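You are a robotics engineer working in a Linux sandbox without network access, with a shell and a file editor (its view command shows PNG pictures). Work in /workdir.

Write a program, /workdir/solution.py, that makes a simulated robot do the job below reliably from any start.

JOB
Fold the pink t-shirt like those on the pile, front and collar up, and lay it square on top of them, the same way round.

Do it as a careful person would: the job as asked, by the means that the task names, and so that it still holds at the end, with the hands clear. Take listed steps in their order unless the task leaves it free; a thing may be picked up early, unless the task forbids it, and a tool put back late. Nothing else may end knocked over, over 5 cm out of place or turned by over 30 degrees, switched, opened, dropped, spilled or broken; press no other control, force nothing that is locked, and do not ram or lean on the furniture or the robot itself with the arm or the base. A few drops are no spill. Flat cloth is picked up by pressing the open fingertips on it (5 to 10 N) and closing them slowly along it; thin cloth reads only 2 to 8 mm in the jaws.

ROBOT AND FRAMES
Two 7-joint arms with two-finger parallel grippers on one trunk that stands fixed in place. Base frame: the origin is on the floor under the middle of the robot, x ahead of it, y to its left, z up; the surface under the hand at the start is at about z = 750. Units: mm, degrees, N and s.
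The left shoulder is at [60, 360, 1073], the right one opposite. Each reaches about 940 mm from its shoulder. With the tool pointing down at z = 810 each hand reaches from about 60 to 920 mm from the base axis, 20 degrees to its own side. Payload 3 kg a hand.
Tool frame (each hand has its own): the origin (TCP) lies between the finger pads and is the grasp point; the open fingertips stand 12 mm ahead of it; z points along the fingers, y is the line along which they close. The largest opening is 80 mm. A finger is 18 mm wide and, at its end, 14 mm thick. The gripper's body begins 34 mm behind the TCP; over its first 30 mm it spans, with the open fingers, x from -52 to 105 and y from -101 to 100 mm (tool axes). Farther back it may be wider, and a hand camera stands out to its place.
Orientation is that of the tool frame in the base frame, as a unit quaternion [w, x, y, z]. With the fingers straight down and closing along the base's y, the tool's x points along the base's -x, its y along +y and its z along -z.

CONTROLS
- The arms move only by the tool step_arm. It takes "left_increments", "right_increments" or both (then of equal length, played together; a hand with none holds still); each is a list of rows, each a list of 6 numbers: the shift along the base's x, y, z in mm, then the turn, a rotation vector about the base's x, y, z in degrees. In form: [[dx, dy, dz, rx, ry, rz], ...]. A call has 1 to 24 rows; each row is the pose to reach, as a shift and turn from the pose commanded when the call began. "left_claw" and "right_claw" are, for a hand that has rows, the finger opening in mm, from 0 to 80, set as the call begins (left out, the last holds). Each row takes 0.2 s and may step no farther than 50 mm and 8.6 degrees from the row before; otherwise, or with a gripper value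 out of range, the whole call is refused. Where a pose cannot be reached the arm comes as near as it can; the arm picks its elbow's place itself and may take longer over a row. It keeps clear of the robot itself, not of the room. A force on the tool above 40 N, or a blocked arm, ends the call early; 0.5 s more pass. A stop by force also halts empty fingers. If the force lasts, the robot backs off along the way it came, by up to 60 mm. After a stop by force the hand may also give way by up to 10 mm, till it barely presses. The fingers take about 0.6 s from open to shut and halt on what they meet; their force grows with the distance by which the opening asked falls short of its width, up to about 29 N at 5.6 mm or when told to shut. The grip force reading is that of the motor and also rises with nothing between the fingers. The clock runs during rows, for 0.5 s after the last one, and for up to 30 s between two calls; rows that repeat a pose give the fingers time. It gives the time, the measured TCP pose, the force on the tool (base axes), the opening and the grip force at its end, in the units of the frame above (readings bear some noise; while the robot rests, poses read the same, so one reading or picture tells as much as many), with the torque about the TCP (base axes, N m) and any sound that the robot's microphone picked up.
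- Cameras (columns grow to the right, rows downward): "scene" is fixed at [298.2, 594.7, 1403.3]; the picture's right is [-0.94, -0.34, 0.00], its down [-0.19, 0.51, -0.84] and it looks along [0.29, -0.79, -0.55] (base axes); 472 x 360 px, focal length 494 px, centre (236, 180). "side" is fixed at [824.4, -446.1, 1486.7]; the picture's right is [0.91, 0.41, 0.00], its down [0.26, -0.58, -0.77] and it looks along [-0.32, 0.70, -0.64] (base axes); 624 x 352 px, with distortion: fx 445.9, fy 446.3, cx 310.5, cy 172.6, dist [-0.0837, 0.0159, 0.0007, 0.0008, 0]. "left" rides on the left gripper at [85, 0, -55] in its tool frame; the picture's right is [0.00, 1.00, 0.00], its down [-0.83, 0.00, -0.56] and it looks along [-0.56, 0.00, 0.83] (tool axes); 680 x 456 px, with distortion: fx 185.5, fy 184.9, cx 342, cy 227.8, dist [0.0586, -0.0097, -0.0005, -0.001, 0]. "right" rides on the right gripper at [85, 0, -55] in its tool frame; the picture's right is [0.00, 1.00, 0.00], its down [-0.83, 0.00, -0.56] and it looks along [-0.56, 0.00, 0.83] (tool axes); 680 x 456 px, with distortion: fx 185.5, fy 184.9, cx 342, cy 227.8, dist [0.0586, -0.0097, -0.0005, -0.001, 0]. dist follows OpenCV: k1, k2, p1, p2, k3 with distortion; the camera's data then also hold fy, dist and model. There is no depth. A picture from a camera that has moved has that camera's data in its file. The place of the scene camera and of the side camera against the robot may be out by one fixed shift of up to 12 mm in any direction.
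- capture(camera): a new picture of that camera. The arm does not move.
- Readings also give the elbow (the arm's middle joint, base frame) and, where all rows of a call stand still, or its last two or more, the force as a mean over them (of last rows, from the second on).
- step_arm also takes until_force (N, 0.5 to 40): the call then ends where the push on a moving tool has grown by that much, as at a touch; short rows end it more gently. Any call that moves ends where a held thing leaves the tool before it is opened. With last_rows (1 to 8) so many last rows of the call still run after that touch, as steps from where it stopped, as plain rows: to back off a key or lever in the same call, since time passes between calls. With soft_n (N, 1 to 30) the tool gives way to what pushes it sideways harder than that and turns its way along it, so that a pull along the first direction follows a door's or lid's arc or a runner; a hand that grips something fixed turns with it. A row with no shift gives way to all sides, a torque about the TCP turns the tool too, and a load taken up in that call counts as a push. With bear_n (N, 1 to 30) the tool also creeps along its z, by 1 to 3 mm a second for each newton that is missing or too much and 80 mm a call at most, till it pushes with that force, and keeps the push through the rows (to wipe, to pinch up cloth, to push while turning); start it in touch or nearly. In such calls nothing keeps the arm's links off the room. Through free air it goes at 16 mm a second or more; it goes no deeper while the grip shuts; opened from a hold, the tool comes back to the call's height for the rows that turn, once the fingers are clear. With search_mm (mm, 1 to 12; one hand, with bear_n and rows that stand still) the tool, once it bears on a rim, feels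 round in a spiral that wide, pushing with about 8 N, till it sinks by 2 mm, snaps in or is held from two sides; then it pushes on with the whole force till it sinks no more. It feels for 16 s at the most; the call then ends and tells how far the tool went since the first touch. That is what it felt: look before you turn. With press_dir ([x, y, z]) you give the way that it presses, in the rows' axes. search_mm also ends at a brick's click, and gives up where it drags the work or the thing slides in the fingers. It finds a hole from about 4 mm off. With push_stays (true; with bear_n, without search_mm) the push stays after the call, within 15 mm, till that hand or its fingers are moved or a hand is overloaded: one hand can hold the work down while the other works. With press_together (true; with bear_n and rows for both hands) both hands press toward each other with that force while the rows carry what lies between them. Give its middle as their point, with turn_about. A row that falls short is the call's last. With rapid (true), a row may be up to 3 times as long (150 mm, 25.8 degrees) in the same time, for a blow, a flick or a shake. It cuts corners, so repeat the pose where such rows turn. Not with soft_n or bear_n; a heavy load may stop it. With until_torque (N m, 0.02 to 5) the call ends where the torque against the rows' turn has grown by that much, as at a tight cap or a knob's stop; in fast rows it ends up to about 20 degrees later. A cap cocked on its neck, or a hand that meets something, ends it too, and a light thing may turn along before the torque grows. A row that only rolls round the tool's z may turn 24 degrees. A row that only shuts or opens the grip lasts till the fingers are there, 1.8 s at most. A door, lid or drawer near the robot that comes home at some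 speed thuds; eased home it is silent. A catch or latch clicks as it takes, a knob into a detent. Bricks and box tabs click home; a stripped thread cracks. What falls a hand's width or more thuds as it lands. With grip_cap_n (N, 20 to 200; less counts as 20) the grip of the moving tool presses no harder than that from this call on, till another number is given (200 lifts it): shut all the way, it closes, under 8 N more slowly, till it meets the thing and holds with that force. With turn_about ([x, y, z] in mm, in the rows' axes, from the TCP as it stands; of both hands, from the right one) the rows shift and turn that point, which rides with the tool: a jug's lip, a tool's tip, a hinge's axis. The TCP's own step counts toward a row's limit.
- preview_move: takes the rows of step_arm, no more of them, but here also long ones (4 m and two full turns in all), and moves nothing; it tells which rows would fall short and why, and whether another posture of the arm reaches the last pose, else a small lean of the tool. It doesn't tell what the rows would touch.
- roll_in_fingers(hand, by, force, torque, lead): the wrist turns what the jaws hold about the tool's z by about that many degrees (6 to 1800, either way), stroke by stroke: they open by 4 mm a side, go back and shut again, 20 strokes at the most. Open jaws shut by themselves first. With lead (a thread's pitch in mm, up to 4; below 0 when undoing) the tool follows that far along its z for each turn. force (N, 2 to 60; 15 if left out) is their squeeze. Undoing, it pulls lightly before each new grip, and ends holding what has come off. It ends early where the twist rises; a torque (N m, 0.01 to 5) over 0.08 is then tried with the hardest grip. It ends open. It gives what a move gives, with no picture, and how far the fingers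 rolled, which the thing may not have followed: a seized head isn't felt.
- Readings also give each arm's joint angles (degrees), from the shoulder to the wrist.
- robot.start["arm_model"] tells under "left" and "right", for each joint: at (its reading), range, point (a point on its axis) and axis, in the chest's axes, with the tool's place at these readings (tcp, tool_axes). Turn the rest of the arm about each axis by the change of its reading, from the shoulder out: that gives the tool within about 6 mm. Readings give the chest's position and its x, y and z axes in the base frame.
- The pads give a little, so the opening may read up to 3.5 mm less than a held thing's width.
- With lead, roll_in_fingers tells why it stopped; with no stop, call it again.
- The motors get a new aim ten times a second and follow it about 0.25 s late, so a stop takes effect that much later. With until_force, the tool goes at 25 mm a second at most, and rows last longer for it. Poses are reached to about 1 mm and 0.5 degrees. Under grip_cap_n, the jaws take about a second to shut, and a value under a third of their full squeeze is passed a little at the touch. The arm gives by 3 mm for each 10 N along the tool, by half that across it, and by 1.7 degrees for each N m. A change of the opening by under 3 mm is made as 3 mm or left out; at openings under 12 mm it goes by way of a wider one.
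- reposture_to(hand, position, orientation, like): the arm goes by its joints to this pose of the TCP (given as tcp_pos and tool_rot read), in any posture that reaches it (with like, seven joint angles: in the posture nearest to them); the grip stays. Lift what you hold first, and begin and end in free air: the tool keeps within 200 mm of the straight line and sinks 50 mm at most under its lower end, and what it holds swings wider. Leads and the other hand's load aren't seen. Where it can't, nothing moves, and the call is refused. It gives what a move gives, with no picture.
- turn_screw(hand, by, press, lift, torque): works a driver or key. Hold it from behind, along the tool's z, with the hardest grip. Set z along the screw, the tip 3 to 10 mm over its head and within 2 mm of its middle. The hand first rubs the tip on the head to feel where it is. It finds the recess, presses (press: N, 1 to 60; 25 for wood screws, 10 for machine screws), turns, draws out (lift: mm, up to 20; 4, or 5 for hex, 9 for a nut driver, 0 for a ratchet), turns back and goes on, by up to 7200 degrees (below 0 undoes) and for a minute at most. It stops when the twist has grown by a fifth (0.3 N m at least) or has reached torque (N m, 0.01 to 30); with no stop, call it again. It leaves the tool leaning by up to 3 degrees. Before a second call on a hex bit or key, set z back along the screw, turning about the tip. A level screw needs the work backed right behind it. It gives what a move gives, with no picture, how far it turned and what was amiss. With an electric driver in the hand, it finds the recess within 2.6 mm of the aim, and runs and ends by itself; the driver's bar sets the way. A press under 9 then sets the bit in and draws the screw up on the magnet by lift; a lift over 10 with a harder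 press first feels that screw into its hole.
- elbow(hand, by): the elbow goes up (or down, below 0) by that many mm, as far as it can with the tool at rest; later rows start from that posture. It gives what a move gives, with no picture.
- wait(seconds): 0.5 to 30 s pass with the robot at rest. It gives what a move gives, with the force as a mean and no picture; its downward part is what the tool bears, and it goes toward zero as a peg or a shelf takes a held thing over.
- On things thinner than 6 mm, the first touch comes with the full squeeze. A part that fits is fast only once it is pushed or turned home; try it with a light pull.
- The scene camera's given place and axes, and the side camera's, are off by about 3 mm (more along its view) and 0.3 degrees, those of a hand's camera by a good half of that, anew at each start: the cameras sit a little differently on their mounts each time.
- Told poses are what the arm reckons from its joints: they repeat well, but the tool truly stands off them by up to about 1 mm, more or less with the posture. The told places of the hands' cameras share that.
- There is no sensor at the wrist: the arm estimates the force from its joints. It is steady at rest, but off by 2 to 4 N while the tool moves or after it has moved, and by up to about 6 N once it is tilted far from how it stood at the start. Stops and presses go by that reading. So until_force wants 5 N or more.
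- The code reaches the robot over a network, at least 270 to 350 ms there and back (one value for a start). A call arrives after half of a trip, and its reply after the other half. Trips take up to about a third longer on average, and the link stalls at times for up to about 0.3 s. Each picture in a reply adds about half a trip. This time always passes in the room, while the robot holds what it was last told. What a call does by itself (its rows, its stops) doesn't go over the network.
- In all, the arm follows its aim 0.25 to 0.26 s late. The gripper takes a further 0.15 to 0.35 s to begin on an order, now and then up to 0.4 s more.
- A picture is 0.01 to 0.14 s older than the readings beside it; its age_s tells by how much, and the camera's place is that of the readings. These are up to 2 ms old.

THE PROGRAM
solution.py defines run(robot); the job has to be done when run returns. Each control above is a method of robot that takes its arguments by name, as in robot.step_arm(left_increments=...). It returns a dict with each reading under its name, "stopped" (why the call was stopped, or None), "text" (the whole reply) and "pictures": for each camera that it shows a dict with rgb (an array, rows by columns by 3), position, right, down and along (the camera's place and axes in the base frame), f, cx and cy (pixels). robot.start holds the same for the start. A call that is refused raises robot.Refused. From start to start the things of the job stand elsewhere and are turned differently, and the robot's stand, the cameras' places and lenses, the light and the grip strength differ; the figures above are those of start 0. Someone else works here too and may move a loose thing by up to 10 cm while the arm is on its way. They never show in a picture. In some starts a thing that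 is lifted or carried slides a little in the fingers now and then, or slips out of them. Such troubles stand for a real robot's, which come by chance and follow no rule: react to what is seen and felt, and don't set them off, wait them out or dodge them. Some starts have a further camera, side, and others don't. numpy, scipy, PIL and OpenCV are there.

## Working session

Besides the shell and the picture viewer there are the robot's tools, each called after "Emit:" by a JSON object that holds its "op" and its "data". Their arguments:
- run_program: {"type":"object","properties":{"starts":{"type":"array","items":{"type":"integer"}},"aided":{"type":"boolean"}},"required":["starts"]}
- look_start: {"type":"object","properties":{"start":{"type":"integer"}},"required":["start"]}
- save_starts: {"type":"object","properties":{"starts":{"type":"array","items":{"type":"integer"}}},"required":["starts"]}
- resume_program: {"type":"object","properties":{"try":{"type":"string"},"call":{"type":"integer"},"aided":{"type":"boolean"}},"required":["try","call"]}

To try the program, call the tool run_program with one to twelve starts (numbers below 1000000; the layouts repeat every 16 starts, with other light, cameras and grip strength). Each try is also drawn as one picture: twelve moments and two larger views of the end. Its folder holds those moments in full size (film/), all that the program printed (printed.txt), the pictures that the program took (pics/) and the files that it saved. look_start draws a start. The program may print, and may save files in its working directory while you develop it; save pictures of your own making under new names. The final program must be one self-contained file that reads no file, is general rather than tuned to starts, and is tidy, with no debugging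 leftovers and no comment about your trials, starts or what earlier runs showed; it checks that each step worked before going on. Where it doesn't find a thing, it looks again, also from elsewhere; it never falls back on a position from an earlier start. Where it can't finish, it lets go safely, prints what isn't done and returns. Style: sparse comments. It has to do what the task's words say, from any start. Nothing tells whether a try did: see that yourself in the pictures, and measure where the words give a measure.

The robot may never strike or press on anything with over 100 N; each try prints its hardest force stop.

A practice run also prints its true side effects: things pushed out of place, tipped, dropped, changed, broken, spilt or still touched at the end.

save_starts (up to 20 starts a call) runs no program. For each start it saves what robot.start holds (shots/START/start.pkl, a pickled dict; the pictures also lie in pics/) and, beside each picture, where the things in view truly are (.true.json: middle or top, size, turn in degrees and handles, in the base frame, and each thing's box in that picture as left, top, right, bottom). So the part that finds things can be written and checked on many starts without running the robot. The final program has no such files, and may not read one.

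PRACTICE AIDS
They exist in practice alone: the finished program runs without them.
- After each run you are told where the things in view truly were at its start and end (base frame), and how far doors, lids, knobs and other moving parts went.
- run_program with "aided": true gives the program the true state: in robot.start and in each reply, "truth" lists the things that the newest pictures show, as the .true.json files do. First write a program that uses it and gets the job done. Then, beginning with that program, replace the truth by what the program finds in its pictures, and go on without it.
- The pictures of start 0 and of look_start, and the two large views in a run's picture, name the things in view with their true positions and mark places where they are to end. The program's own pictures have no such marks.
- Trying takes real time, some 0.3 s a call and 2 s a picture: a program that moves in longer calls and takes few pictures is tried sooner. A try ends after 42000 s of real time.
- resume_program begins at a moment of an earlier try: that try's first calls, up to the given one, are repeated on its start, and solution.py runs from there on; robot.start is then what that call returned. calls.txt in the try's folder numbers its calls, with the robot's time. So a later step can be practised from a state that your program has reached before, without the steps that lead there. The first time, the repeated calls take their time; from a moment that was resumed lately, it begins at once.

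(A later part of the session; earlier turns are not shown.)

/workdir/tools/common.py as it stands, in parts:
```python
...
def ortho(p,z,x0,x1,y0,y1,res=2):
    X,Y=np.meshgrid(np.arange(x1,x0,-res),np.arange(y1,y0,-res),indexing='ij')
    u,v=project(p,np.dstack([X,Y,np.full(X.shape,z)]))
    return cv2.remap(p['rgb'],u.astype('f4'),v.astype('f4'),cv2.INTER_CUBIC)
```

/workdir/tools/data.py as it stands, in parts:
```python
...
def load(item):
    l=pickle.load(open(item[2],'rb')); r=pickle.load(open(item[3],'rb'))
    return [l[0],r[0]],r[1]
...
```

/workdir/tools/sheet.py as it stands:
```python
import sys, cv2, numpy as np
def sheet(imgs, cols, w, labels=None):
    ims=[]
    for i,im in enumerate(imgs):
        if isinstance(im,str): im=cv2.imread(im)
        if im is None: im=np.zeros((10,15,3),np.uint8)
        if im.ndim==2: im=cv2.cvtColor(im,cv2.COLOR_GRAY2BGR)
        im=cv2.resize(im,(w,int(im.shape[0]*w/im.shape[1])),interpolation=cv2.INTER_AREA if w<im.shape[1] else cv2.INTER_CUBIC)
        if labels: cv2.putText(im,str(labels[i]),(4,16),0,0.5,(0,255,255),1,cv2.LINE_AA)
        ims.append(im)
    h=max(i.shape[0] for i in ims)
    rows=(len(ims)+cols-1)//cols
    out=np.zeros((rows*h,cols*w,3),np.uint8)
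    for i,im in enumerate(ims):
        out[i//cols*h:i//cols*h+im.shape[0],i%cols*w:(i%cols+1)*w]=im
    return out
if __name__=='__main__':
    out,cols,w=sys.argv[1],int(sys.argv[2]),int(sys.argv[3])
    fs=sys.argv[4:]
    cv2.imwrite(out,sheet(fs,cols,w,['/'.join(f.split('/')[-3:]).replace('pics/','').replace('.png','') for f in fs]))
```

```bash
cd /workdir && sed -n 330,640p src/job.py
```

```text
        else:
            pairs.append(("corners", self.neighbours(mask)))
        for name, pair in pairs:
            if pair and self.lays[-1:] != [name]:
                return self.lay_by_corners(mask, pair, name)
        return self.open_out(self.pick_up(mask), 2)

    def lay_by_corners(self, mask, pair, name):
        self.lays.append(name)
        self.pinch({h: tip_grip(mask, pair[h]) for h in HANDS})
        return self.stretch_and_lay()

    def neighbours(self, mask):
        """The sharpest two free corners that are about as far apart as the ends of a hem or a side."""
        found = sharp_corners(mask)
        rated = [(pointed + 30 * sum(np.linalg.norm(tip - other) < 130 for other, _ in found), tip) for tip, pointed in found]
        pairs = sorted(itertools.combinations(rated, 2), key=lambda pair: pair[0][0] + pair[1][0])
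        shared = (self.share([a, b]) for (_, a), (_, b) in pairs if 235 < np.linalg.norm(a - b) < 410)
        return next(filter(None, shared), None)

    def ready(self, trunk):
        if trunk.error > 4.8 or trunk.scale.min() < 0.92 or self.front_up(trunk.mask):
            return False
        if min(side * trunk.sleeve_end(side)[1] for side in (1, -1)) < (175 if "hem" in self.lays else 215):
            return False
        return min(self.folding_margins(trunk.place)) > -35

    # ---- folding

    def fold(self, folds, top, land, arch, sweep, centre):
        """Carry one or two grips from where their cloth belongs over to their goals, and look at the result."""
        plans = []
        for hands in ([HANDS, HANDS[::-1]] if len(folds) == 2 else [[LEFT], [RIGHT]]):
            grips, goals, yaws, paths = {}, {}, {}, {}
            for hand, (grip, start, goal), (other, _, _) in zip(hands, folds, folds[::-1]):
                grips[hand], goals[hand] = grip, goal
                yaws[hand] = easy_yaw(hand, grip.xy, grip.ridge, 0.0, goal, None if other is grip else other.xy)
                yaw = unwound(hand, grip.xy, press_pose(hand, grip.xy, top, yaws[hand], grip.tilt)[1])
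                crest = 14 + arch * np.linalg.norm(goal - start) / 2
                paths[hand] = [air_pose(hand, start + (goal - start) * (1 - np.cos(np.pi * s)) / 2,
                                        top + s * (land - top) + crest * np.sin(np.pi * s) ** 0.7,
                                        yaw + s * (yaws[hand] - yaw), grip.tilt)
                               for s in np.arange(0.125, 1.01, 0.125).clip(max=0.9999)]
                paths[hand].append(air_pose(hand, goal + sweep * unit(goal - start), land + 2, yaws[hand], grip.tilt))
            margin = alone(hand, grip.xy, goal) if other is grip else min(
                pair_margin(grips[LEFT].xy, grips[RIGHT].xy, PINCH_REACH), pair_margin(goals[LEFT], goals[RIGHT], LOW_REACH))
            plans.append((margin, grips, yaws, [{h: paths[h][i] for h in hands} for i in range(9)]))
        margin, grips, yaws, legs = max(plans, key=lambda plan: plan[0])
        if margin < -30:
            raise Mishap("the fold is out of reach")
        idle = {h: self.look_pose(h, centre + [-60, SIDE[h] * 400]) for h in HANDS if h not in grips}
        self.pinch(grips, yaws, top, idle, unit(folds[0][2] - folds[0][1]))
        self.move([(legs[0], 25), *legs[1:-1]])
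        self.check_hold(grips)
        return self.let_go(centre, list(grips), 26, legs[-1])

    def sleeve_fold(self, trunk, side, crease):
        """A sleeve that trails toward the collar is first drawn out to where it belongs."""
        from_side, _, opening = SLEEVE_FOLD
        along, out = trunk.sleeve_end(side) * [1, side]
        trailing = max(along - SLEEVE[0], 0.0)
        grip = Grip(trunk.place(along, side * (out - from_side)), trunk.angle, opening)
        along, out = along - trailing, max(out, min(out + 1.1 * trailing, SLEEVE[1] - 5)) - from_side
        return grip, trunk.place(along, side * out), trunk.place(along - 10, side * (2 * (crease + SLEEVE_TAKEUP) - out))

    def hem_fold(self, trunk, side, crease, hem):
        from_side, from_end, opening = HEM_FOLD
        grip = Grip(trunk.hem_corner(side) + turned((from_end, -side * from_side), trunk.angle), trunk.angle, opening)
        return grip, grip.xy, trunk.place(hem[0] + from_end, side * (2 * (crease + HEM_TAKEUP) - side * hem[1] + from_side))

    def fold_side(self, trunk, side, crease, hem, land):
        """The sleeve, drawn low across the back, turns the whole side over; a hem that stays behind follows."""
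        trunk.see(self.fold([self.sleeve_fold(trunk, side, crease)], 3.0, land, 0.25, 35.0, trunk.centre))
        if side * trunk.side(side, 85, 55) > crease + 30:
            raise Mishap("the sleeve did not stay folded")
        if side * trunk.side(side, -160, 50) > crease + 36:
            trunk.see(self.fold([self.hem_fold(trunk, side, crease, hem)], 3.0, 20.0, 0.7, 1.0, trunk.centre))

    def fold_sides(self, trunk):
        first = min((1, -1), key=lambda side: side * trunk.sleeve_end(side)[1])
        hems = {side: (trunk.end(-1, side * 110), side * HEM[1] * trunk.scale[1]) for side in (1, -1)}
        for side, land in ((first, 16.0), (-first, 24.0)):
            self.fold_side(trunk, side, self.pile.size[1] / 2, hems[side], land)
        strip = Slab(trunk.mask, trunk.angle)
        if strip.length < 385 or abs(strip.width - self.pile.size[1]) > 28 or strip.fill < 0.9:
            raise Mishap("the sides are not folded straight")
        return strip

    def fold_half(self, strip):
        """Fold the hem over toward the collar; the packet's length runs from the crease to the collar."""
        from_side, from_end, opening = END_FOLD
        crease = strip.length / 2 - self.pile.size[0] + 6 - HALF_TAKEUP
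        left, right = (strip.side(side, 28 - strip.length / 2) for side in (1, -1))
        half = max((left - right) / 2 - from_side, 58.0)
        if left - right < 136:
            raise Mishap("the hem is bunched")
        folds, inward = [], np.clip((left - right - self.pile.size[1] - 6) / 2, 0, NARROW)
        for across in (half, -half):
            along = strip.end(-1, (left + right) / 2 + 0.85 * across) + from_end
            grip = Grip(strip.place(along, (left + right) / 2 + across), strip.angle + 90, opening, 16.0)
            folds.append((grip, grip.xy, strip.place(2 * crease - along, across - np.sign(across) * inward)))
        packet = Slab(self.fold(folds, 6.0, 36.0, 0.4, 35.0, strip.place(crease + 100, 0)), strip.angle)
        if np.abs(packet.size - self.pile.size).max() > 32 or packet.overhang > 28 or packet.fill < 0.85:
            raise Mishap("the hem is not folded square")
        return packet

    # ---- stacking

    def stack(self, packet):
        """Lift the packet by its crease, cuffs included, and draw it onto the pile collar first, which turns it face up."""
        pile, (_, from_end, opening) = self.pile, CARRY
        middle = np.mean([packet.side(side, 35 - packet.length / 2) for side in (1, -1)])
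        grip = Grip(packet.place(packet.end(-1) + from_end, middle), packet.angle + 90, opening)
        hang, ahead = packet.length - from_end - 10, direction(packet.angle)
        last = from_end + opening / 2 - 8 - packet.length / 2
        first, top = last + hang + DRAW, Pile.HEIGHT + hang + 20
        hand = min(HANDS, key=lambda h: max(radius(h, pile.place(first, 0)), radius(h, grip.xy)))
        nearer = 0.0
        if radius(hand, pile.place(first, 0)) > LAY_REACH + 40:
            hand, nearer = min(((h, y) for h in HANDS for y in np.arange(-330.0, 331.0, 10.0)),
                               key=lambda plan: abs(plan[1]) + 9 * max(radius(plan[0], pile.place(first, plan[1])) - LAY_REACH, 0))

        def strain(plan):
            yaw, swing = plan
            return abs(swing) / 20 + max(twist(hand, grip.xy, yaw), twist(hand, pile.place(last, nearer), yaw + swing))

        yaw, swing = min(((wrap(grip.ridge, 180.0) + a, wrap(pile.angle - packet.angle + 180) + b)
                          for a in (-180, 0, 180) for b in (-360, 0, 360)), key=strain)
        self.pinch({hand: grip}, {hand: yaw}, 10.0, self.aside(OTHER[hand], grip.xy), ahead)
        legs = [({hand: air_pose(hand, grip.xy + 15 * ahead, 50, yaw)}, 25),
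                ({hand: air_pose(hand, grip.xy + 0.7 * hang * ahead, top + 20, yaw)}, 45)]
        if nearer:
            self.move([*legs, {hand: air_pose(hand, pile.place(60, nearer + SIDE[hand] * 360), top + 20, yaw + swing / 2)}], stride=55)
            self.check_hold([hand])
            self.draw_pile(OTHER[hand], nearer)
            legs, swing, pile = [self.aside(OTHER[hand], self.pile.centre)], swing + wrap(self.pile.angle - pile.angle), self.pile

        def above(along, height):
            return {hand: air_pose(hand, pile.place(along, 0), height, yaw + swing)}

        self.move([*legs, (above(first, top + 20), 45), 3], stride=60)
        self.check_hold([hand])
        self.move([above(first, top - 10), above(last + 30, Pile.HEIGHT + 34), (above(last, Pile.HEIGHT + 20), 15)], stride=36)
        self.move([1, ({hand: self.arms.shifted(hand, [0, 0, 70])}, 35)], {hand: 50})
        return hand

    def stroke(self, hand):
        """Stroke the roll that the grip has left out toward the crease."""
        yaw = easy_yaw(hand, self.pile.centre, self.pile.angle)
        start, end = (air_pose(hand, self.pile.place(along, 0), Pile.HEIGHT + STROKE, yaw) for along in (-10, -135))
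        self.move([{hand: raised(start, 70)}, ({hand: start}, 30), ({hand: end}, 18), ({hand: raised(end, 70)}, 40)], {hand: 40}, 100)

    def flaws(self, hand):
        """What keeps the shirt on the pile from being neatly folded and square on it."""
        pile, view, pair = self.pile, self.view_from_above(self.pile.centre, Pile.HEIGHT + 14, hand), []
        for across in (50, -50):
            self.move([{hand: self.look_pose(hand, pile.centre + [20, across], 240)}], stride=100)
            pair.append(self.arms.picture(hand))
        self.views = [view]
        packet = Slab(self.cloth(self.views), pile.angle)
        points = turned(places(packet.mask) - pile.centre, -pile.angle)
        edges = np.abs(np.percentile(points, [0.3, 99.7], axis=0)) - pile.size / 2
        bare = turned(places(opened(view.teal & grown(packet.mask, 60), 4)) - packet.centre, -packet.angle)
        checks = {
            "its size differs from the pile's": np.abs(packet.size - pile.size).max() < 18,
            "it is not square on the pile": np.abs(edges).max() < 20 and abs(wrap(packet.angle - pile.angle)) < 7
                                            and (np.abs(bare) - packet.size / 2).max(initial=0) < 20,
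            "a part of it sticks out": packet.overhang < 13 and packet.fill > 0.88,
            "it is not smooth": max(packet.furrows(view) / 0.3, packet.crest(pair) / (Pile.HEIGHT + 54)) < 1,
            "its front is not up": self.front_up(packet.mask)}
        return [flaw for flaw, sound in checks.items() if not sound]

    # ---- a pile that is out of reach

    def draw_pile(self, hand, shift):
        """Slide the pile sideways with the fingertips on its top."""
        arms, pile, xy = self.arms, self.pile, self.pile.place(-62, 0)
        pose = leaning_pose(hand, xy, Pile.HEIGHT + 2, bearing(hand, xy))
        self.move([{hand: raised(pose, 200)}, {hand: raised(pose, 60)}, ({hand: raised(pose, 10)}, 25)], {hand: 80}, 100)
        arms.move([({hand: raised(pose, -15)}, 5)], until_force=6)
        self.home = pile.centre if self.home is None else self.home
        arms.move([2, ({hand: arms.shifted(hand, [*turned((0, shift + 6 * np.sign(shift)), pile.angle), 0])}, 14)],
                  bear_n=8, press_dir=[0, 0, -1])
        self.move([{hand: arms.shifted(hand, [0, 0, 90])}])
        self.find_pile(pile.place(0, shift), hand)
        if np.linalg.norm(self.pile.centre - pile.place(0, shift)) > 45:
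            raise Mishap("the pile did not come along")

    def push_pile(self, back):
        """Push the pile by its side, below whatever lies on it."""
        hand = max(HANDS, key=lambda h: direction(bearing(h, self.home)) @ back)
        side = self.pile.centre - (self.pile.size[1] / 2 + 5) * unit(back)
        poses = [leaning_pose(hand, side + ahead * unit(back), 15, heading(back))
                 for ahead in np.arange(-45, np.linalg.norm(back), 4)]
        end = max(poses, key=lambda pose: pose[0][:2] @ unit(back) + 9 * min(slack(hand, *pose) - 3, 0))
        clear = (end[0] - [*(60 * unit(back)), 0], end[1])
        self.move([self.aside(OTHER[hand], self.home), {hand: raised(poses[0], 220)}, {hand: raised(poses[0], 50)}], {hand: 80}, 100)
        self.move([({hand: poses[0]}, 20), ({hand: end}, 14), ({hand: clear}, 25), {hand: raised(clear, 150)}])
        return hand

    def return_pile(self):
        for _ in range(3):
            view = self.view_from_above(self.home, Pile.HEIGHT, self.push_pile(self.home - self.pile.centre))
            top = biggest(opened(view.teal | view.pink, 10), drawn(self.pile.corners() - self.pile.centre + self.home))
            if not top.any():
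                break
            self.pile.centre = places(top).mean(axis=0)
            if np.linalg.norm(self.pile.centre - self.home) < 35:
                self.home = None
                return
        raise Trouble("the pile is not back in its place")

    # ---- the whole

    def set_down(self):
        """Lower whatever the hands hold, open them and take them up and apart."""
        arms = self.arms
        for hand in HANDS:
            if self.holds(hand) and arms.pos(hand)[2] > TABLE_Z + 130:
                arms.move([{hand: air_pose(hand, arms.pos(hand)[:2], 110, arms.yaw(hand))}])
        arms.move([1, {h: arms.shifted(h, [0, 0, 40]) for h in HANDS}], dict.fromkeys(HANDS, 46))
        for hand in HANDS:
            away = unit(arms.pos(hand)[:2] - arms.pos(OTHER[hand])[:2]) + unit(SHOULDER[hand][:2] + [400, 0] - arms.pos(hand)[:2])
            arms.move([{hand: arms.shifted(hand, [*(50 * away), 70])}])

    def recover(self, again):
        arms = self.arms
        holders = [h for h in HANDS if self.holds(h) and arms.pos(h)[2] > TABLE_Z + 100]
        if holders and not again and self.home is None:
            return self.open_out(holders[0], 1)
        if any(arms.pos(h)[2] < TABLE_Z + 250 or self.holds(h) for h in HANDS) or again:
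            self.set_down()
        return self.look(self.spot)

    def make_room(self, mask):
        """Get the shirt off a pile that was drawn near, and out of the way of the hand that pushes the pile back."""
        if (mask & grown(self.pile.mask, 130)).any():
            self.put_down(self.pick_up(mask), self.pile.centre - 400 * unit(self.home - self.pile.centre))
        self.find_pile(self.pile.centre)
        self.return_pile()
        self.find_pile(self.pile.centre)
        return self.look(self.spot)

    def finish(self, hand):
        flaws = self.flaws(hand)
        if "it is not smooth" in flaws:
            self.stroke(hand)
            flaws = self.flaws(hand)
        if self.home is not None and (not flaws or self.arms.time > PATIENCE):
            self.return_pile()
        if flaws and self.arms.time > PATIENCE:
            raise Trouble("the pink t-shirt lies on the pile, but " + " and ".join(flaws))
        return flaws

    def work(self):
        mask, mishaps = self.survey(), 0
        self.find_pile(self.teal_spot(self.views))
        while mishaps < 6:
            try:
                if mask is None:
                    mask = self.recover(mishaps > 1)
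                if area(mask) < 8000:
                    mask = self.find_shirt()
                if self.home is not None:
                    mask = self.make_room(mask)
                shirt = Shirt(mask)
                trunk = Trunk(shirt)
                if mishaps < 2 and self.ready(trunk):
                    self.tangled = True
                    packet = self.fold_half(self.fold_sides(trunk))
                    self.find_pile(self.pile.centre)
                    flaws = self.finish(self.stack(packet))
                    if not flaws:
                        return
                    self.note(" and ".join(flaws))
                    mask = self.cloth(self.views)
                elif self.arms.time > 1.4 * PATIENCE:
                    raise Trouble("the pink t-shirt could not be spread out for folding")
                else:
                    mask = self.spread(shirt)
                mishaps = 0
            except Mishap as mishap:
                self.note(mishap)
                mask, mishaps = None, mishaps + 1
        raise Trouble("the arms cannot get at the pink t-shirt")

    def note(self, mishap):
        print("Starting again:", mishap)


def run(robot):
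    job = Job(robot)
    try:
        job.work()
    except (Trouble, Mishap, robot.Refused) as trouble:
        print("Not done:", trouble)
        job.set_down()
```

```bash
cd /workdir && cat src/debug.py src/var1.py src/real1.py src/ghost.py; cat tools/dry.py; ls tools
```

```text
import re, os, time, pickle, sys, traceback
START = int((re.findall(r'start(\d+)', os.getcwd()) or [os.environ.get('START', 0)])[-1])
REAL = 'runs' in os.getcwd()
LOG = open('log.txt', 'w') if REAL else sys.stdout
def log(*a): print(*[str(np.round(x, 1).tolist()).replace(', ', ',').replace('.0,', ',').replace('.0]', ']') if isinstance(x, (np.ndarray, np.floating, float)) else x for x in a], file=LOG, flush=True)
class Cap(BaseException): pass
class Spy:
    cap = 1e9; peek = False; prev = ''
    def __init__(s, robot):
        s.r = robot; s.start = robot.start; s.Refused = robot.Refused; s.t = robot.start.get('t', 0); s.shirt = None; s.n = 0; s.last = robot.start
        s.note(robot.start)
    def note(s, r):
        for t in r.get('truth') or []:
            if 'pink' in t['name']: s.shirt = t
    def where(s):
        f = sys._getframe(2); names = []
        while f and f.f_code.co_name not in ('work', 'run'):
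            if f.f_code.co_name not in ('move', 'wrapped', 'picture', '<listcomp>', 'step_arm'): names.append(f.f_code.co_name)
            f = f.f_back
        return '<'.join(names[:2])
    def step_arm(s, **a):
        if s.t > s.cap: raise Cap()
        hs = [h for h in HANDS if h + '_increments' in a]; w = s.where()
        if s.peek:
            opening = [h for h in hs if a.get(h + '_claw', 0) > 0 and s.last[h + '_finger_gap'] < 28]
            for cam in s.peek(w, opening, s.prev): s.capture(cam, 'peek')
        s.prev = w
        t = time.time(); r = s.r.step_arm(**a); s.n += 1; s.last = r
        log('#%d %s t=%.1f +%.1f %dr %.0fs' % (s.n, w, r['t'], r['t'] - s.t, len(a[hs[0] + '_increments']), time.time() - t),
            ' | '.join('%s %s f%s g%.1f j3=%d' % (h[0], np.round(r[h + '_tcp_pos']).astype(int).tolist(), np.round(r[h + '_force']).astype(int).tolist(), r[h + '_finger_gap'], r[h + '_joint angles'][2]) for h in hs).replace(', ', ','), (r['stopped'] or '')[:110])
        s.t = r['t']; return r
    def preview_move(s, **a):
        r = s.r.preview_move(**a); s.n += 1; log('#%d preview' % s.n, r['text'][:260].replace('\n', ' ')); return r
    def reposture_to(s, **a):
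        s.n += 1
        try: r = s.r.reposture_to(**a)
        except s.Refused as e: log('reposture refused', str(e)[:150]); raise
        log('#%d reposture' % s.n, a['hand'], r['t'] - s.t, np.array(r[a['hand'] + '_joint angles'])); s.t = r['t']; s.last = r; return r
    def capture(s, camera, tag='cap'):
        r = s.r.capture(camera=camera); s.n += 1; s.note(r)
        if camera not in r['pictures']: return r
        if REAL: pickle.dump((r['pictures'][camera], s.shirt), open('%s%03d_%s.pkl' % (tag, s.n, camera), 'wb'))
        if s.shirt and r.get('truth') and (camera != 'left' or 'flaws' in s.where()):
            log('#%d %s' % (s.n, tag), camera, np.array(s.shirt['own_corners']), 'neck', np.array(s.shirt['neck']), 'open', str(s.shirt['lies_open']), 'top', s.shirt['top_z'])
        return r
    def __getattr__(s, k): return getattr(s.r, k)
def after(cls, name, fn):
    old = getattr(cls, name)
    def wrapped(self, *a, **k):
        r = old(self, *a, **k); fn(self, r, *a); return r
    setattr(cls, name, wrapped)
after(Shirt, '__init__', lambda s, r, *a: log('  SHIRT err', s.error, s.centre, s.angle, 'scale', s.scale * 100, 'crease', s.crease, 'area', area(s.mask) / 1e3))
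after(Trunk, '__init__', lambda s, r, *a: log('  TRUNK err', s.error, s.centre, s.angle, 'scale', s.scale * 100))
after(Slab, '__init__', lambda s, r, *a: isinstance(s, Pile) or log('  SLAB', s.centre, 'angle', s.angle, 'LxW', s.length, s.width, 'over', s.overhang, 'fill', s.fill * 100))
after(Pile, '__init__', lambda s, r, *a: log('  PILE', s.centre, 'angle', s.angle, 'LxW', s.length, s.width))
after(Table, 'best_place', lambda s, r, *a: log('  place', r[0], r[1], r[2]))
after(Job, 'front_up', lambda s, r, *a: log('  front', r))
after(Job, 'sleeve_fold', lambda s, r, *a: log('  sleeve', a[1], r[0].xy, r[1], r[2]))
after(Job, 'hem_fold', lambda s, r, *a: log('  hemfold', a[1], r[0].xy, r[1], r[2]))
Job.note = lambda s, m: log('  MISHAP', str(m)[:150])
def run(robot):
    robot = Spy(robot); setup(robot); t = time.time()
    try: robot.job = Job(robot); robot.job.work(); end = 'done'
    except Trouble as e: end = 'trouble ' + str(e)
    except Cap: end = 'cap'
    except Exception: end = 'crash'; log(traceback.format_exc())
    log(end); print(end, round(robot.t), round(time.time() - t))
after(Job, 'flaws', lambda s, r, *a: log('  FLAWS', r))
after(Slab, 'furrows', lambda s, r, *a: log('  furrows', r * 100))
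after(Job, 'lay_by_corners', lambda s, r, *a: log('  laid', a[2]))

def variant():
    global CARRY, STROKE, NARROW
    k = [0, 1, 2, 5, 6, 9, 12, 13, 15, 7, 4, 8, 10, 11, 3, 14].index(START % 16) % 12
    CARRY = [(0, 30, 76), (0, 36, 80)][k % 2]
    STROKE = [22, 32][k // 2 % 2]
    NARROW = [10, 0, 10][k % 3]
    log('VARIANT', CARRY, STROKE, NARROW)

after(Slab, 'crest', lambda s, r, *a: log('  crest', r))
def setup(spy):
    variant(); spy.cap = 330
    def finish(s, hand):
        s.flaws(hand); s.stroke(hand); flaws = s.flaws(hand)
        if s.home is not None and (not flaws or spy.t > 215):
            spy.cap += 25; s.return_pile()
        if flaws and spy.t > 215: raise Cap()
        return flaws
    Job.finish = finish
    old = Job.stack
    def stack(s, p):
        spy.cap = max(spy.cap, spy.t + 60); return old(s, p)
    Job.stack = stack

# free-air rehearsal: the cloth is imagined, the arms are real
import copy
def setup(spy):
    global TABLE_Z
    rng = np.random.default_rng(START); G = {'front': (START // 16) % 2 == 1, 'mask': None}
    if START >= 64: return probe(spy)
    def return_pile(s):
        s.view_from_above(s.home, 40, s.push_pile(s.home - s.pile.centre)); s.pile.centre, s.home = s.home, None
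    Job.return_pile = return_pile
    variant(); TAIL = [150, 300, 250][START % 3]
    def shape(centre, angle, creases):
        pts = places(Shirt.DEPTH > 0) - Shirt.ANCHOR
        for c in creases: pts = Shirt.creased(pts, c)
        m = np.zeros(Shirt.DEPTH.shape, bool); ij = np.round(cells(centre + turned(pts, angle))).astype(int)
        m[ij[:, 0].clip(0, m.shape[0] - 1), ij[:, 1].clip(0, m.shape[1] - 1)] = True
        return closed(m, 4)
    old_place = Table.best_place
    def bp(s, *a):
        r = old_place(s, *a); G['place'] = r; return r
    Table.best_place = bp
    real_cloth, real_survey, real_pile = Job.cloth, Job.survey, Job.find_pile
    def cloth(s, views):
        w = [f.name for f in traceback.extract_stack()]
        if 'survey' in w: return real_cloth(s, views)
        _, c, a = G['place']
        if 'take_lowest_point' in w: return drawn(c + turned([(TAIL, 0), (TAIL + 70, 70), (590, 70), (590, -70), (TAIL + 70, -70)], a))
        if 'put_down' in w or 'make_room' in w: return drawn(s.spot + [(90, 90), (90, -90), (-90, -90), (-90, 90)])
        if 'stretch_and_lay' in w: return shape(c + turned((-85, 0), a), a + 4, [(0, 90)])
        if 'lay_by_hem' in w: G['front'] = False; G['cr'] = []; return shape(c, a, [])
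        if 'fold_side' in w:
            G['n'] = G.get('n', 0) + 1
            G['cr'].append((G['side'] * 90, 88))
            return shape(c, a, G['cr'])
        if 'fold_half' in w: return shape(c, a, G['cr'] + [(180, 16) if G['in'] @ direction(a) > 0 else (0, -16)])
        return drawn(s.pile.centre + rng.uniform(-5, 5, 2) + turned([(110, 90), (110, -90), (-110, -90), (-110, 90)], s.pile.angle + rng.uniform(-3, 3)))
    Slab.furrows = lambda s, v: G.setdefault('fu', [0.0] * 9 + [0.5, 0.5] * (START // 32)).pop()
    Job.cloth = cloth; Job.front_up = lambda s, m: G['front'] or any(f.name == 'flaws' for f in traceback.extract_stack())
    fs, fo = Job.fold_side, Job.fold
    def fold_side(s, shirt, side, *a): G['side'] = side; return fs(s, shirt, side, *a)
    def fold(s, folds, *a): G['in'] = folds[0][2] - folds[0][0].xy; return fo(s, folds, *a)
    Job.fold_side, Job.fold = fold_side, fold
    after(View, '__init__', lambda v, r, *a: any(f.name == 'flaws' for f in traceback.extract_stack()) and v.teal.fill(False))
    spy.cap = 175
    Slab.crest = lambda s, p: 80
    def find_pile(s, near=None, hand=None):
        if s.pile is not None:
            s.view_from_above(near, 30, hand); s.pile = copy.copy(s.pile); s.pile.centre = np.array(near); s.pile.mask = drawn(s.pile.corners())
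        if s.pile is None:
            try: real_pile(s, near)
            except Trouble:
                if REAL: raise
                s.pile = Pile.__new__(Pile); s.pile.centre = np.array(spy.r.pile[:2]); s.pile.angle = 46.0 if START % 16 in (4, 8) else 1.0; s.pile.size = np.array([221., 186]); s.pile.mask = drawn(s.pile.centre + [(105, 86), (105, -86), (-105, -86), (-105, 86)])
            global at
            at = lambda xy, height: np.array([xy[0], xy[1], TABLE_Z + height + (72 if REAL else 0)])
    Job.find_pile = find_pile
    Arms.force = lambda s, h: np.array([0, 0, 8.0])
    Arms.gap = lambda s, h: max(4.0, s.last[h + '_finger_gap'])
    mv = Arms.move
    def move(s, legs, *a, **k):
        if 'until_force' in k: legs = [({h: s.shifted(h, (0.2 if START % 2 else 0.01) * (p[0] - s.pos(h))) for h, p in legs[0][0].items()}, 5)]; k = {}
        bad = [(h, np.round(r[h][0]), round(slack(h, *r[h]))) for r in s.rows(legs, 40) for h in HANDS if slack(h, *r[h]) < 0]
        if bad: log('  SLACK', min(bad, key=lambda b: b[2]))
        why = mv(s, legs, *a, **k)
        if why: log('  WHY', why[:100], {h: np.array(s.last[h + '_joint angles']).round().tolist() for h in HANDS})
        if why and 'force' in why: raise Cap()
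    Arms.move = move

def piles(s, tag):
    r = s.arms.robot.capture(camera=RIGHT); r2 = s.arms.robot.capture(camera=LEFT)
    log(tag, [(t['name'][7:12], t['centre'], t['yaw'], t['tilt']) for t in r['truth'] + r2['truth'] if 'folded teal' in t['name']])
def probe(spy):
    def work(s):
        s.survey(); s.find_pile(s.teal_spot(s.views)); piles(s, 'before')
        s.draw_pile(RIGHT, 90.0); piles(s, 'dragged')
        s.return_pile(); piles(s, 'pushed')
    Job.work = work; spy.cap = 70
# dry run of solution.py against a fake robot that only checks the call format
import sys, runpy, numpy as np
sys.path.insert(0,'/workdir/tools')
from common import *
from scipy.spatial.transform import Rotation as Rot
class Fake:
    class Refused(Exception): pass
    def __init__(s,n):
        s.pile={0:(540,-415),12:(540,-415),1:(640,-415),2:(540,-664),3:(540,-664),5:(540,-714),6:(590,-614),7:(540,-614),9:(590,-664),10:(490,-614),11:(490,-614),14:(490,-614),13:(640,-614),15:(640,-664),4:(958,-53),8:(887,-124)}[n%16]; n%=16; s.start=start(n); s.start['truth']=list(truth(n).values()); s.st={k:v for k,v in s.start.items() if k not in('pictures',)}
    def step_arm(s,**a):
        k=3 if a.get('rapid') else 1; n=set()
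        for h in('left','right'):
            if h+'_increments' not in a: assert h+'_claw' not in a; continue
            rows=np.array(a[h+'_increments']); assert 1<=len(rows)<=24; n.add(len(rows))
            P=np.vstack([np.zeros(6),rows])
            assert np.linalg.norm(np.diff(P[:,:3],axis=0),axis=1).max()<=50*k
            Rr=Rot.from_rotvec(P[:,3:],degrees=True); assert np.degrees((Rr[1:]*Rr[:-1].inv()).magnitude()).max()<=8.6*k
            s.st[h+'_tcp_pos']=list(np.array(s.st[h+'_tcp_pos'])+rows[-1,:3])
            q=s.st[h+'_tool_rot']; q=(Rr[-1]*Rot.from_quat(q[1:]+q[:1])).as_quat(); s.st[h+'_tool_rot']=[q[3],q[0],q[1],q[2]]
            if h+'_claw' in a: s.st[h+'_finger_gap']=max(3,a[h+'_claw'])
        assert len(n)==1
        s.st['t']+=0.2*n.pop()+0.85
        return dict(s.st)
    def preview_move(s,**a): return {'text':'ok'}
    def capture(s,camera,**k):
        s.st['t']+=.5
        return dict(stopped=None,truth=s.start['truth'],pictures=s.start['pictures'])
if __name__=='__main__':
    import os
    for n in sys.argv[1:]: os.environ['START']=n; runpy.run_path('/workdir/solution.py')['run'](Fake(int(n)))
after.py
clear.py
common.py
crest.py
data.py
dry.py
fit_test.py
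hemf.py
margins.py
model.py
piletrack.py
raw.py
replay.py
seq.py
sheet.py
stackstat.py
stereo.py
strip.py
top.py
topz.py
trail.py
```

```bash
cd /workdir && ls runs | grep 020; ls runs/020_start152 | head -80; cat tools/piletrack.py; cat tools/seq.py; cat tools/crest.py; cat tools/topz.py; cat tools/common.py
```

```text
020_start144
020_start145
020_start146
020_start148
020_start149
020_start150
020_start151
020_start152
020_start153
020_start156
020_start157
020_start159
calls.txt
cap002_left.pkl
cap003_right.pkl
cap005_right.pkl
cap009_right.pkl
cap014_left.pkl
cap021_left.pkl
cap022_right.pkl
cap030_left.pkl
cap031_right.pkl
cap039_left.pkl
cap040_right.pkl
cap047_left.pkl
cap048_right.pkl
cap053_left.pkl
cap054_right.pkl
cap059_left.pkl
cap060_right.pkl
cap065_left.pkl
cap066_right.pkl
cap071_left.pkl
cap072_right.pkl
cap074_right.pkl
cap083_right.pkl
cap088_left.pkl
cap090_left.pkl
cap092_left.pkl
cap095_left.pkl
cap097_left.pkl
cap099_left.pkl
cap104_left.pkl
film
film.png
log.txt
pics
printed.txt
solution.py
import sys,glob,pickle,re
exec(''.join(open('/workdir/src/%s.py'%n).read() for n in('core','shirt')))
for s in sys.argv[2:]:
    out=[]
    for f in sorted(glob.glob('/workdir/runs/%s_start%s/cap*right.pkl'%(sys.argv[1],s))):
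        try: p=Pile.seen_in(View(pickle.load(open(f,'rb'))[0],32))
        except Exception: p=None
        if p: out.append('%s:%d,%d,%d'%(f[-13:-10],*p.centre,wrap(p.angle,180)))
    print(s,*out)
# seq.py RUN start: one line per look, with the step that led to it
import sys,re
for s in sys.argv[2:]:
    out=[];prev='';t=0
    for l in open('/workdir/runs/%s_start%s/log.txt'%(sys.argv[1],s)):
        m=re.match(r'#(\d+) (\S+) t=([\d.]+)',l)
        if m:
            t=float(m[3])
            if not m[2].startswith('look'): prev=m[2].split('<')[0]
            elif 'stroke' in m[2]: prev='stroke'
        m=re.match(r'#(\d+) cap right',l)
        if m: out.append('%s#%s@%d'%(prev[:7],m[1],t))
        if 'TRUNK' in l: out.append('(T%s)'%l.split()[2])
        if 'front' in l and 'True' in l: out.append('F')
        if 'MISHAP' in l: out.append('!!'+l[9:25])
    print(s,*out)
import sys,pickle,re,glob,numpy as np,cv2
sys.path.insert(0,'/workdir/tools'); from sheet import sheet
exec(''.join(open('/workdir/src/%s.py'%n).read() for n in('core','shirt')))
def trips(run):
    for d in sorted(glob.glob('/workdir/runs/%s_*'%run)):
        L=open(d+'/log.txt').read().split('\n')
        for i,l in enumerate(L):
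            m=re.match(r'  PILE \[(\S+),(\S+)\] angle (\S+)',l)
            if m: P=[float(x) for x in m.groups()]
            m=re.match(r'#(\d+) view_from_above<flaws',l)
            if m:
                n=int(m[1]); fs=[glob.glob(d+'/cap%03d_*'%k) for k in (n+1,n+3,n+5)]
                if all(fs): yield d[-3:]+':%d'%(n+1),P,[pickle.load(open(f[0],'rb')) for f in fs]
if __name__=='__main__':
    ims=[];names=[]
    for name,P,caps in trips(sys.argv[1]):
        v=View(caps[0][0],54); s=Slab(biggest(closed(opened(v.pink,3),4)),P[2])
        zone=s.grid(np.arange(125,-125,-1.5),np.arange(115,-115,-1.5))
        H=relief([c[0] for c in caps[1:]],zone,np.arange(20.,140,3)); inside=sample(depth_inside(s.mask),zone)>4
        print(name,'true',caps[0][1]['top_z']-750,np.percentile(H[sample(depth_inside(s.mask),zone)>12],[50,80,90,97]))
        ims.append(cv2.applyColorMap(np.clip((H-40)*3.5,0,255).astype(np.uint8),cv2.COLORMAP_JET)*inside[...,None].astype(np.uint8)); names.append(name)
    cv2.imwrite('/workdir/v/b.png',sheet(ims,8,190,names))
# topz.py cols width size z files...
import sys; sys.path.insert(0,'/workdir/tools')
from top import *
cols,w,size,z=map(int,sys.argv[1:5]); fs=sys.argv[5:]
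cv2.imwrite('/workdir/v/a.png',sheet([top(f,size/w,size,z) for f in fs],cols,w,[f.split('start')[-1][:-4] for f in fs]))
import json, pickle, glob, numpy as np, cv2
def load_pic(png):
    d=json.load(open(png.replace('.png','.json')))
    for k in ('position','right','down','along','dist'):
        if k in d: d[k]=np.array(d[k],float)
    d['rgb']=cv2.imread(png)[:,:,::-1].copy()
    return d
def start(s): return pickle.load(open(f'/workdir/shots/{s}/start.pkl','rb'))
def truth(s):
    T={}
    for f in glob.glob(f'/workdir/shots/{s}/pics/*.true.json'):
        for t in json.load(open(f))['things']: T[t['name']]=t
    return T
def project(p,P):
    d=np.asarray(P,float)-p['position']
    z=d@p['along']; ok=z>1; z=np.where(ok,z,1)
    x=d@p['right']/z; y=d@p['down']/z
    r2=x*x+y*y
    if 'dist' in p:
        k1,k2,p1,p2,k3=p['dist']; g=1+r2*(k1+r2*(k2+r2*k3))
        x,y=x*g+2*p1*x*y+p2*(r2+2*x*x),y*g+p1*(r2+2*y*y)+2*p2*x*y
    ok&=r2<5.5
    return np.where(ok,p['cx']+p['f']*x,-99),np.where(ok,p['cy']+p.get('fy',p['f'])*y,-99)
def ortho(p,z,x0,x1,y0,y1,res=2):
    X,Y=np.meshgrid(np.arange(x1,x0,-res),np.arange(y1,y0,-res),indexing='ij')
    u,v=project(p,np.dstack([X,Y,np.full(X.shape,z)]))
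    return cv2.remap(p['rgb'],u.astype('f4'),v.astype('f4'),cv2.INTER_CUBIC)
```

```bash
cd /workdir && cut -c1-200 runs/020_start152/log.txt | head -90; cat runs/020_start152/printed.txt | tail -20
```

```text
VARIANT (0, 36, 80) 32 10
#1 look<survey t=2.7 +2.7 3r 6s l [657,425,1162] f[-1,-2,0] g80.0 j3=-5 | r [655,63,1162] f[-1,0,-1] g80.0 j3=7 
#3 cap right [[606,198,753],[644,247,752],[698,198,751],[554,326,751]] neck [669,292,752] open 0.22 top 815.0
#4 view_from_above<find_pile t=5.5 +2.8 3r 4s r [781,-192,1092] f[0,0,-2] g80.0 j3=1 
#5 cap right [[606,198,753],[644,247,752],[698,198,751],[554,326,751]] neck [669,292,752] open 0.22 top 815.0
  PILE [885.1,-126] angle 47.3 LxW 209.9 175.0
  SHIRT err 55.8 [676.3,303.2] 253.5 scale [86,86] crease [0,400] area 31.3
  TRUNK err 12.7 [635,235.5] 542.1 scale [49,47.9]
#6 press<pinch t=8.6 +3.1 7r 51s l [606,300,777] f[0,1,4] g42.0 j3=0 | r [568,-80,1162] f[0,0,-2] g80.0 j3=6 
#7 pinch<pick_up t=11.0 +2.4 1r 169s l [606,300,777] f[1,-1,4] g6.1 j3=0 
  place 35.0 [660,-80] 105.0
#8 take_lowest_point<open_out t=17.8 +6.8 24r 301s l [506,498,893] f[1,0,-2] g5.5 j3=-7 | r [649,83,1054] f[-1,0,-2] g60.1 j3=6 
#9 cap right [[505,493,752],[553,390,752],[483,370,751],[558,472,751]] neck [561,353,752] open 0.18 top 894.0
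#10 press<pinch t=21.8 +4.0 9r 233s r [520,306,765] f[-2,-2,4] g42.0 j3=17 
#11 pinch<take_lowest_point t=27.6 +5.8 1r 420s r [520,307,765] f[0,0,5] g4.8 j3=17 
  place 65.4 [490,290] -60.0
#12 take_lowest_point<open_out t=34.7 +7.1 24r 293s l [582,204,1064] f[1,-1,0] g59.6 j3=17 | r [771,-195,926] f[-2,-1,-1] g4.4 j3=16 
#13 take_lowest_point<open_out t=36.5 +1.8 1r 71s l [607,145,1052] f[1,-1,0] g59.6 j3=19 | r [789,-227,893] f[1,-1,-1] g4.4 j3=15 
#15 press<pinch t=39.4 +2.9 8r 99s l [540,110,765] f[0,-1,6] g41.6 j3=18 
#16 pinch<take_lowest_point t=41.8 +2.4 1r 100s l [539,109,765] f[0,-1,4] g3.4 j3=18 
  place 55.9 [720,190] -30
#17 stretch_and_lay<open_out t=45.3 +3.5 9r 156s l [522,546,1152] f[0,-1,-1] g3.4 j3=5 | r [314,182,1152] f[-2,0,-1] g4.4 j3=34 
#18 stretch_and_lay<open_out t=48.2 +2.9 12r 119s l [544,584,1152] f[-1,-1,0] g3.4 j3=4 | r [291,145,1152] f[0,1,-1] g4.4 j3=33 stopped in row 9 (right hand): the force on the tool changed by as much 
#19 stretch_and_lay<open_out t=51.8 +3.6 10r 228s l [840,396,778] f[0,-1,0] g3.4 j3=8 | r [599,-17,778] f[0,-2,0] g4.4 j3=14 
#20 look<let_go t=54.9 +3.1 9r 122s l [608,445,1161] f[-1,0,1] g45.6 j3=-6 | r [605,85,1162] f[-1,-2,-1] g46.2 j3=14 
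#22 cap right [[854,408,763],[567,336,752],[543,13,751],[604,303,751]] neck [561,71,752] open 0.49 top 778.0
  SHIRT err 7.4 [726.1,160.4] 278.5 scale [101.4,89.6] crease [49.1,1] area 71.8
  TRUNK err 22.0 [655.3,200.8] 420.9 scale [107.8,51.6]
#23 press<pinch t=58.7 +3.8 7r 50s l [844,388,763] f[1,-1,1] g41.6 j3=-6 | r [551,16,764] f[-1,0,6] g42.2 j3=11 
#24 press<pinch t=59.7 +1.0 1r 56s l [844,388,763] f[0,-1,5] g41.8 j3=-6 | r [551,16,764] f[-1,0,5] g42.2 j3=11 
#25 pinch<lay_by_corners t=65.5 +5.8 1r 361s l [844,388,763] f[0,-1,6] g3.8 j3=-6 | r [552,16,764] f[0,-1,4] g5.7 j3=11 
  place 55.9 [720,190] -30
#26 stretch_and_lay<lay_by_corners t=69.0 +3.5 9r 226s l [524,547,1152] f[0,-1,0] g3.8 j3=0 | r [312,184,1152] f[-1,1,-1] g5.5 j3=30 
#27 stretch_and_lay<lay_by_corners t=71.2 +2.2 12r 113s l [537,570,1152] f[-1,-2,-2] g3.8 j3=-1 | r [299,161,1152] f[0,2,-2] g5.5 j3=30 stopped in row 6 (right hand): the force on the tool changed by 
#28 stretch_and_lay<lay_by_corners t=74.8 +3.6 10r 230s l [830,384,779] f[1,0,0] g3.8 j3=5 | r [607,-2,778] f[0,-1,-1] g5.5 j3=12 
#29 look<let_go t=78.8 +4.0 9r 119s l [607,444,1162] f[-1,-1,0] g45.8 j3=-10 | r [606,84,1163] f[0,-1,0] g45.6 j3=12 
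#31 cap right [[861,455,752],[606,332,761],[619,14,769],[627,401,751]] neck [539,173,752] open 0.54 top 779.0
  laid diagonal
  SHIRT err 5.3 [738.9,210.9] 190.2 scale [100.9,95.5] crease [143.6,20.9] area 80.6
  TRUNK err 20.9 [655.9,234.7] 334.7 scale [58.5,101.2]
#32 press<pinch t=83.2 +4.4 8r 82s l [620,407,765] f[2,-2,5] g41.6 j3=-2 | r [624,8,763] f[-2,-1,1] g41.6 j3=13 
#33 press<pinch t=84.3 +1.1 1r 54s l [620,407,765] f[1,-2,5] g41.6 j3=-2 | r [624,8,762] f[-2,-2,3] g41.4 j3=13 
#34 pinch<lay_by_corners t=87.4 +3.1 1r 213s l [620,407,765] f[1,0,4] g4.6 j3=-2 | r [624,8,762] f[0,-2,5] g4.8 j3=13 
  place 55.9 [720,190] -30
#35 stretch_and_lay<lay_by_corners t=89.8 +2.4 7r 161s l [510,528,1152] f[1,-1,0] g4.6 j3=-8 | r [320,200,1153] f[-1,0,0] g4.8 j3=28 
#36 stretch_and_lay<lay_by_corners t=91.5 +1.7 16r 101s l [517,540,1152] f[1,0,0] g4.6 j3=-9 | r [315,190,1153] f[-1,0,0] g4.8 j3=28 stopped in row 4 (right hand): the force on the tool changed by as 
#37 stretch_and_lay<lay_by_corners t=95.1 +3.6 10r 203s l [813,355,779] f[1,0,-1] g4.6 j3=0 | r [626,27,778] f[-1,-1,-1] g4.8 j3=12 
#38 look<let_go t=98.9 +3.8 9r 114s l [608,445,1161] f[0,0,1] g45.8 j3=-19 | r [606,85,1162] f[-1,0,0] g46.0 j3=11 
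#40 cap right [[564,476,752],[420,188,754],[630,13,766],[817,353,762]] neck [639,210,756] open 0.62 top 798.0
  laid sleeves
  SHIRT err 9.3 [666.4,232.2] 332.6 scale [100.6,96.2] crease [-1,84.4] area 93.1
  TRUNK err 12.5 [600.9,264.9] 513.1 scale [71.4,101.8]
  front False
  place 14.7 [600,250] 150
#41 press<pinch t=103.2 +4.3 10r 41s l [577,451,765] f[-2,-1,8] g37.8 j3=-7 | r [446,193,765] f[-1,-1,3] g37.8 j3=16 
#42 press<pinch t=104.2 +1.0 1r 47s l [576,451,765] f[-1,-2,6] g37.8 j3=-7 | r [446,193,764] f[-2,0,7] g37.8 j3=16 
#43 pinch<lay_by_hem t=110.0 +5.8 1r 291s l [577,451,765] f[0,-2,6] g3.4 j3=-7 | r [447,194,764] f[-1,0,7] g3.1 j3=16 
#44 lay_by_hem<spread t=113.7 +3.7 11r 132s l [435,516,1172] f[1,-2,0] g3.4 j3=-15 | r [288,261,1172] f[0,0,0] g2.9 j3=27 
#45 lay_by_hem<spread t=118.1 +4.4 14r 147s l [817,295,772] f[1,0,1] g3.4 j3=-5 | r [671,39,772] f[-1,0,-2] g2.9 j3=12 
#46 look<let_go t=122.7 +4.6 13r 82s l [616,432,1161] f[1,1,-1] g26.5 j3=-30 | r [617,69,1161] f[-2,0,0] g26.0 j3=10 
#48 cap right [[849,295,756],[697,14,769],[398,104,759],[639,489,756]] neck [436,346,754] open 0.91 top 776.0
  SHIRT err 3.7 [606.3,246.6] 149.0 scale [100.7,98.5] crease [333.1,196.7] area 137.7
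  TRUNK err 3.2 [608.2,243.9] 149.2 scale [99.4,99.7]
  front False
  sleeve -1 [643.3,470.4] [643.3,470.4] [536.1,271.2]
#49 press<pinch t=128.3 +5.6 7r 63s l [643,473,765] f[0,0,6] g37.6 j3=-17 | r [551,-156,1162] f[-1,0,0] g26.0 j3=5 
#50 pinch<fold t=130.5 +2.2 1r 60s l [643,472,765] f[0,-1,6] g4.0 j3=-17 
#51 fold<fold_side t=133.2 +2.7 9r 97s l [535,274,778] f[0,0,0] g3.6 j3=-16 
#52 look<let_go t=137.0 +3.8 8r 90s l [625,425,1162] f[0,0,0] g25.6 j3=-39 | r [624,62,1163] f[-1,1,-2] g26.0 j3=11 
#54 cap right [[814,203,758],[694,17,770],[400,104,759],[516,244,774]] neck [438,352,752] open 0.72 top 786.0
  sleeve 1 [411.5,107.6] [414.9,105.4] [544.9,303.8]
#55 press<pinch t=141.2 +4.2 8r 45s l [412,108,765] f[1,1,6] g37.6 j3=-9 | r [550,-156,1161] f[-1,0,0] g26.0 j3=6 
#56 pinch<fold t=143.6 +2.4 1r 66s l [412,107,765] f[2,1,5] g2.7 j3=-8 
#57 fold<fold_side t=146.2 +2.6 9r 99s l [544,305,787] f[1,0,2] g2.7 j3=-15 
#58 look<let_go t=150.1 +3.9 8r 73s l [625,425,1161] f[0,-1,0] g25.8 j3=-29 | r [625,63,1162] f[-2,0,0] g26.0 j3=12 
#60 cap right [[809,200,759],[720,48,775],[558,325,769],[539,263,769]] neck [433,344,752] open 0.53 top 785.0
  hemfold 1 [713.8,49.4] [713.8,49.4] [749.2,103.4]
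#61 press<pinch t=153.5 +3.4 8r 37s l [714,50,766] f[0,0,5] g33.8 j3=-11 | r [550,-156,1161] f[0,0,0] g26.0 j3=7 
#62 pinch<fold t=154.9 +1.4 1r 45s l [714,50,766] f[0,0,5] g3.6 j3=-11 
#63 fold<fold_side t=157.4 +2.5 8r 69s l [749,104,782] f[0,0,0] g3.6 j3=-11 
#64 look<let_go t=160.5 +3.1 8r 58s l [625,425,1161] f[0,0,-2] g25.6 j3=-29 | r [624,64,1162] f[0,0,-1] g26.0 j3=13 
#66 cap right [[811,186,760],[756,136,760],[560,322,768],[540,260,770]] neck [435,345,752] open 0.51 top 785.0
  SLAB [610.6,237.9] angle 151.4 LxW 414.7 186.8 over 12.4 fill 97.7
#67 press<pinch t=164.5 +4.0 11r 26s l [820,214,770] f[-1,0,8] g41.8 j3=0 | r [742,86,768] f[0,3,4] g42.0 j3=17 
#68 pinch<fold t=167.3 +2.8 1r 77s l [820,214,770] f[-1,1,7] g4.0 j3=0 | r [742,85,768] f[-2,-1,3] g5.5 j3=17 
#69 fold<fold_half t=170.8 +3.5 13r 146s l [517,374,798] f[0,0,0] g3.8 j3=-2 | r [451,239,797] f[2,1,-1] g5.5 j3=12 
#70 look<let_go t=179.6 +8.8 12r 278s l [561,455,1162] f[1,0,0] g25.8 j3=-5 | r [561,95,1162] f[0,-1,0] g26.5 j3=9 
#72 cap right [[468,365,758],[448,293,775],[573,325,761],[554,261,770]] neck [456,350,753] open 0.26 top 792.0
  SLAB [533.2,287] angle 148.1 LxW 212.4 192.0 over 8.5 fill 94.2
#73 view_from_above<find_pile t=182.0 +2.4 3r 4s r [774,-168,1094] f[-1,2,0] g26.5 j3=2 
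cap 255 9240
```

```bash
cd /workdir && python tools/piletrack.py 020 148 152; cat tools/top.py; python - <<'E'
import sys; sys.path.insert(0,'/workdir/tools')
from common import *
from sheet import sheet
import pickle,glob
ims=[];names=[]
for s,caps in ((152,(3,5,9,14,22,31,40,48,54,74)),):
    for c in caps:
        f=glob.glob('runs/020_start%d/cap%03d_*'%(s,c))[0]
        p=pickle.load(open(f,'rb'))[0]
        im=ortho(p,782,400,1100,-400,400,2.5)[:,:,::-1].copy(); ims.append(im); names.append(str(c))
cv2.imwrite('v/a.png',sheet(ims,5,320,names))
E
```

```text
148 003:955,-58,47 005:954,-58,47 024:937,-49,68 032:945,-50,61 050:938,-48,68 069:939,-48,65 077:937,-48,67 084:953,-61,46 092:955,-58,47 098:955,-58,47 105:955,-59,47 112:956,-58,47 120:955,-58,47
152 003:885,-127,47 005:885,-125,47 022:859,-88,57 031:866,-91,54 040:866,-92,54 048:875,-106,34 054:877,-104,34 060:877,-104,34 066:878,-104,35 074:878,-101,35 083:716,130,35
import sys,pickle; sys.path.insert(0,'/workdir/tools')
from common import *; from sheet import sheet
def top(f,res=1.2,size=660,z=755,centre=None,marks=True):
    p,t=pickle.load(open(f,'rb'))
    if centre is None:
        sys.path.insert(0,'/workdir/src'); import core
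        v=core.View(p); m=core.biggest(core.opened(v.pink,8)); P=core.places(m)
        centre=np.round((P.min(0)+P.max(0))/2,-1) if len(P) else np.array([600,-200])
    x0,x1,y0,y1=centre[0]-size/2,centre[0]+size/2,centre[1]-size/2,centre[1]+size/2
    im=ortho(p,z,x0,x1,y0,y1,res)[:,:,::-1].copy()
    im=np.clip(im*(150/np.percentile(im,85)),0,255).astype(np.uint8)
    px=lambda q:(int((y1-q[1])/res),int((x1-q[0])/res))
    for x in range(int(x0//100+1)*100,int(x1),100):
        cv2.putText(im,str(x),(0,px((x,0))[1]+4),0,0.35,(255,255,255),1)
        for y in range(int(y0//100+1)*100,int(y1),100): cv2.circle(im,px((x,y)),1,(255,255,255),-1)
    for y in range(int(y0//100+1)*100,int(y1),100): cv2.putText(im,str(y),(px((0,y))[0]-12,im.shape[0]-3),0,0.35,(255,255,255),1)
    if t and marks:
        for q,c in zip(t['own_corners']+[t['neck']],[(255,0,0),(255,255,0),(0,255,0),(0,255,255),(0,0,0)]): cv2.circle(im,px(q),3,c,1)
    return im
if __name__=='__main__':
    cols,w=int(sys.argv[1]),int(sys.argv[2]); fs=sys.argv[3:]
    cv2.imwrite('/workdir/v/a.png',sheet([top(f,660/w) for f in fs],cols,w,[f.split('start')[-1][:-4] for f in fs]))
```

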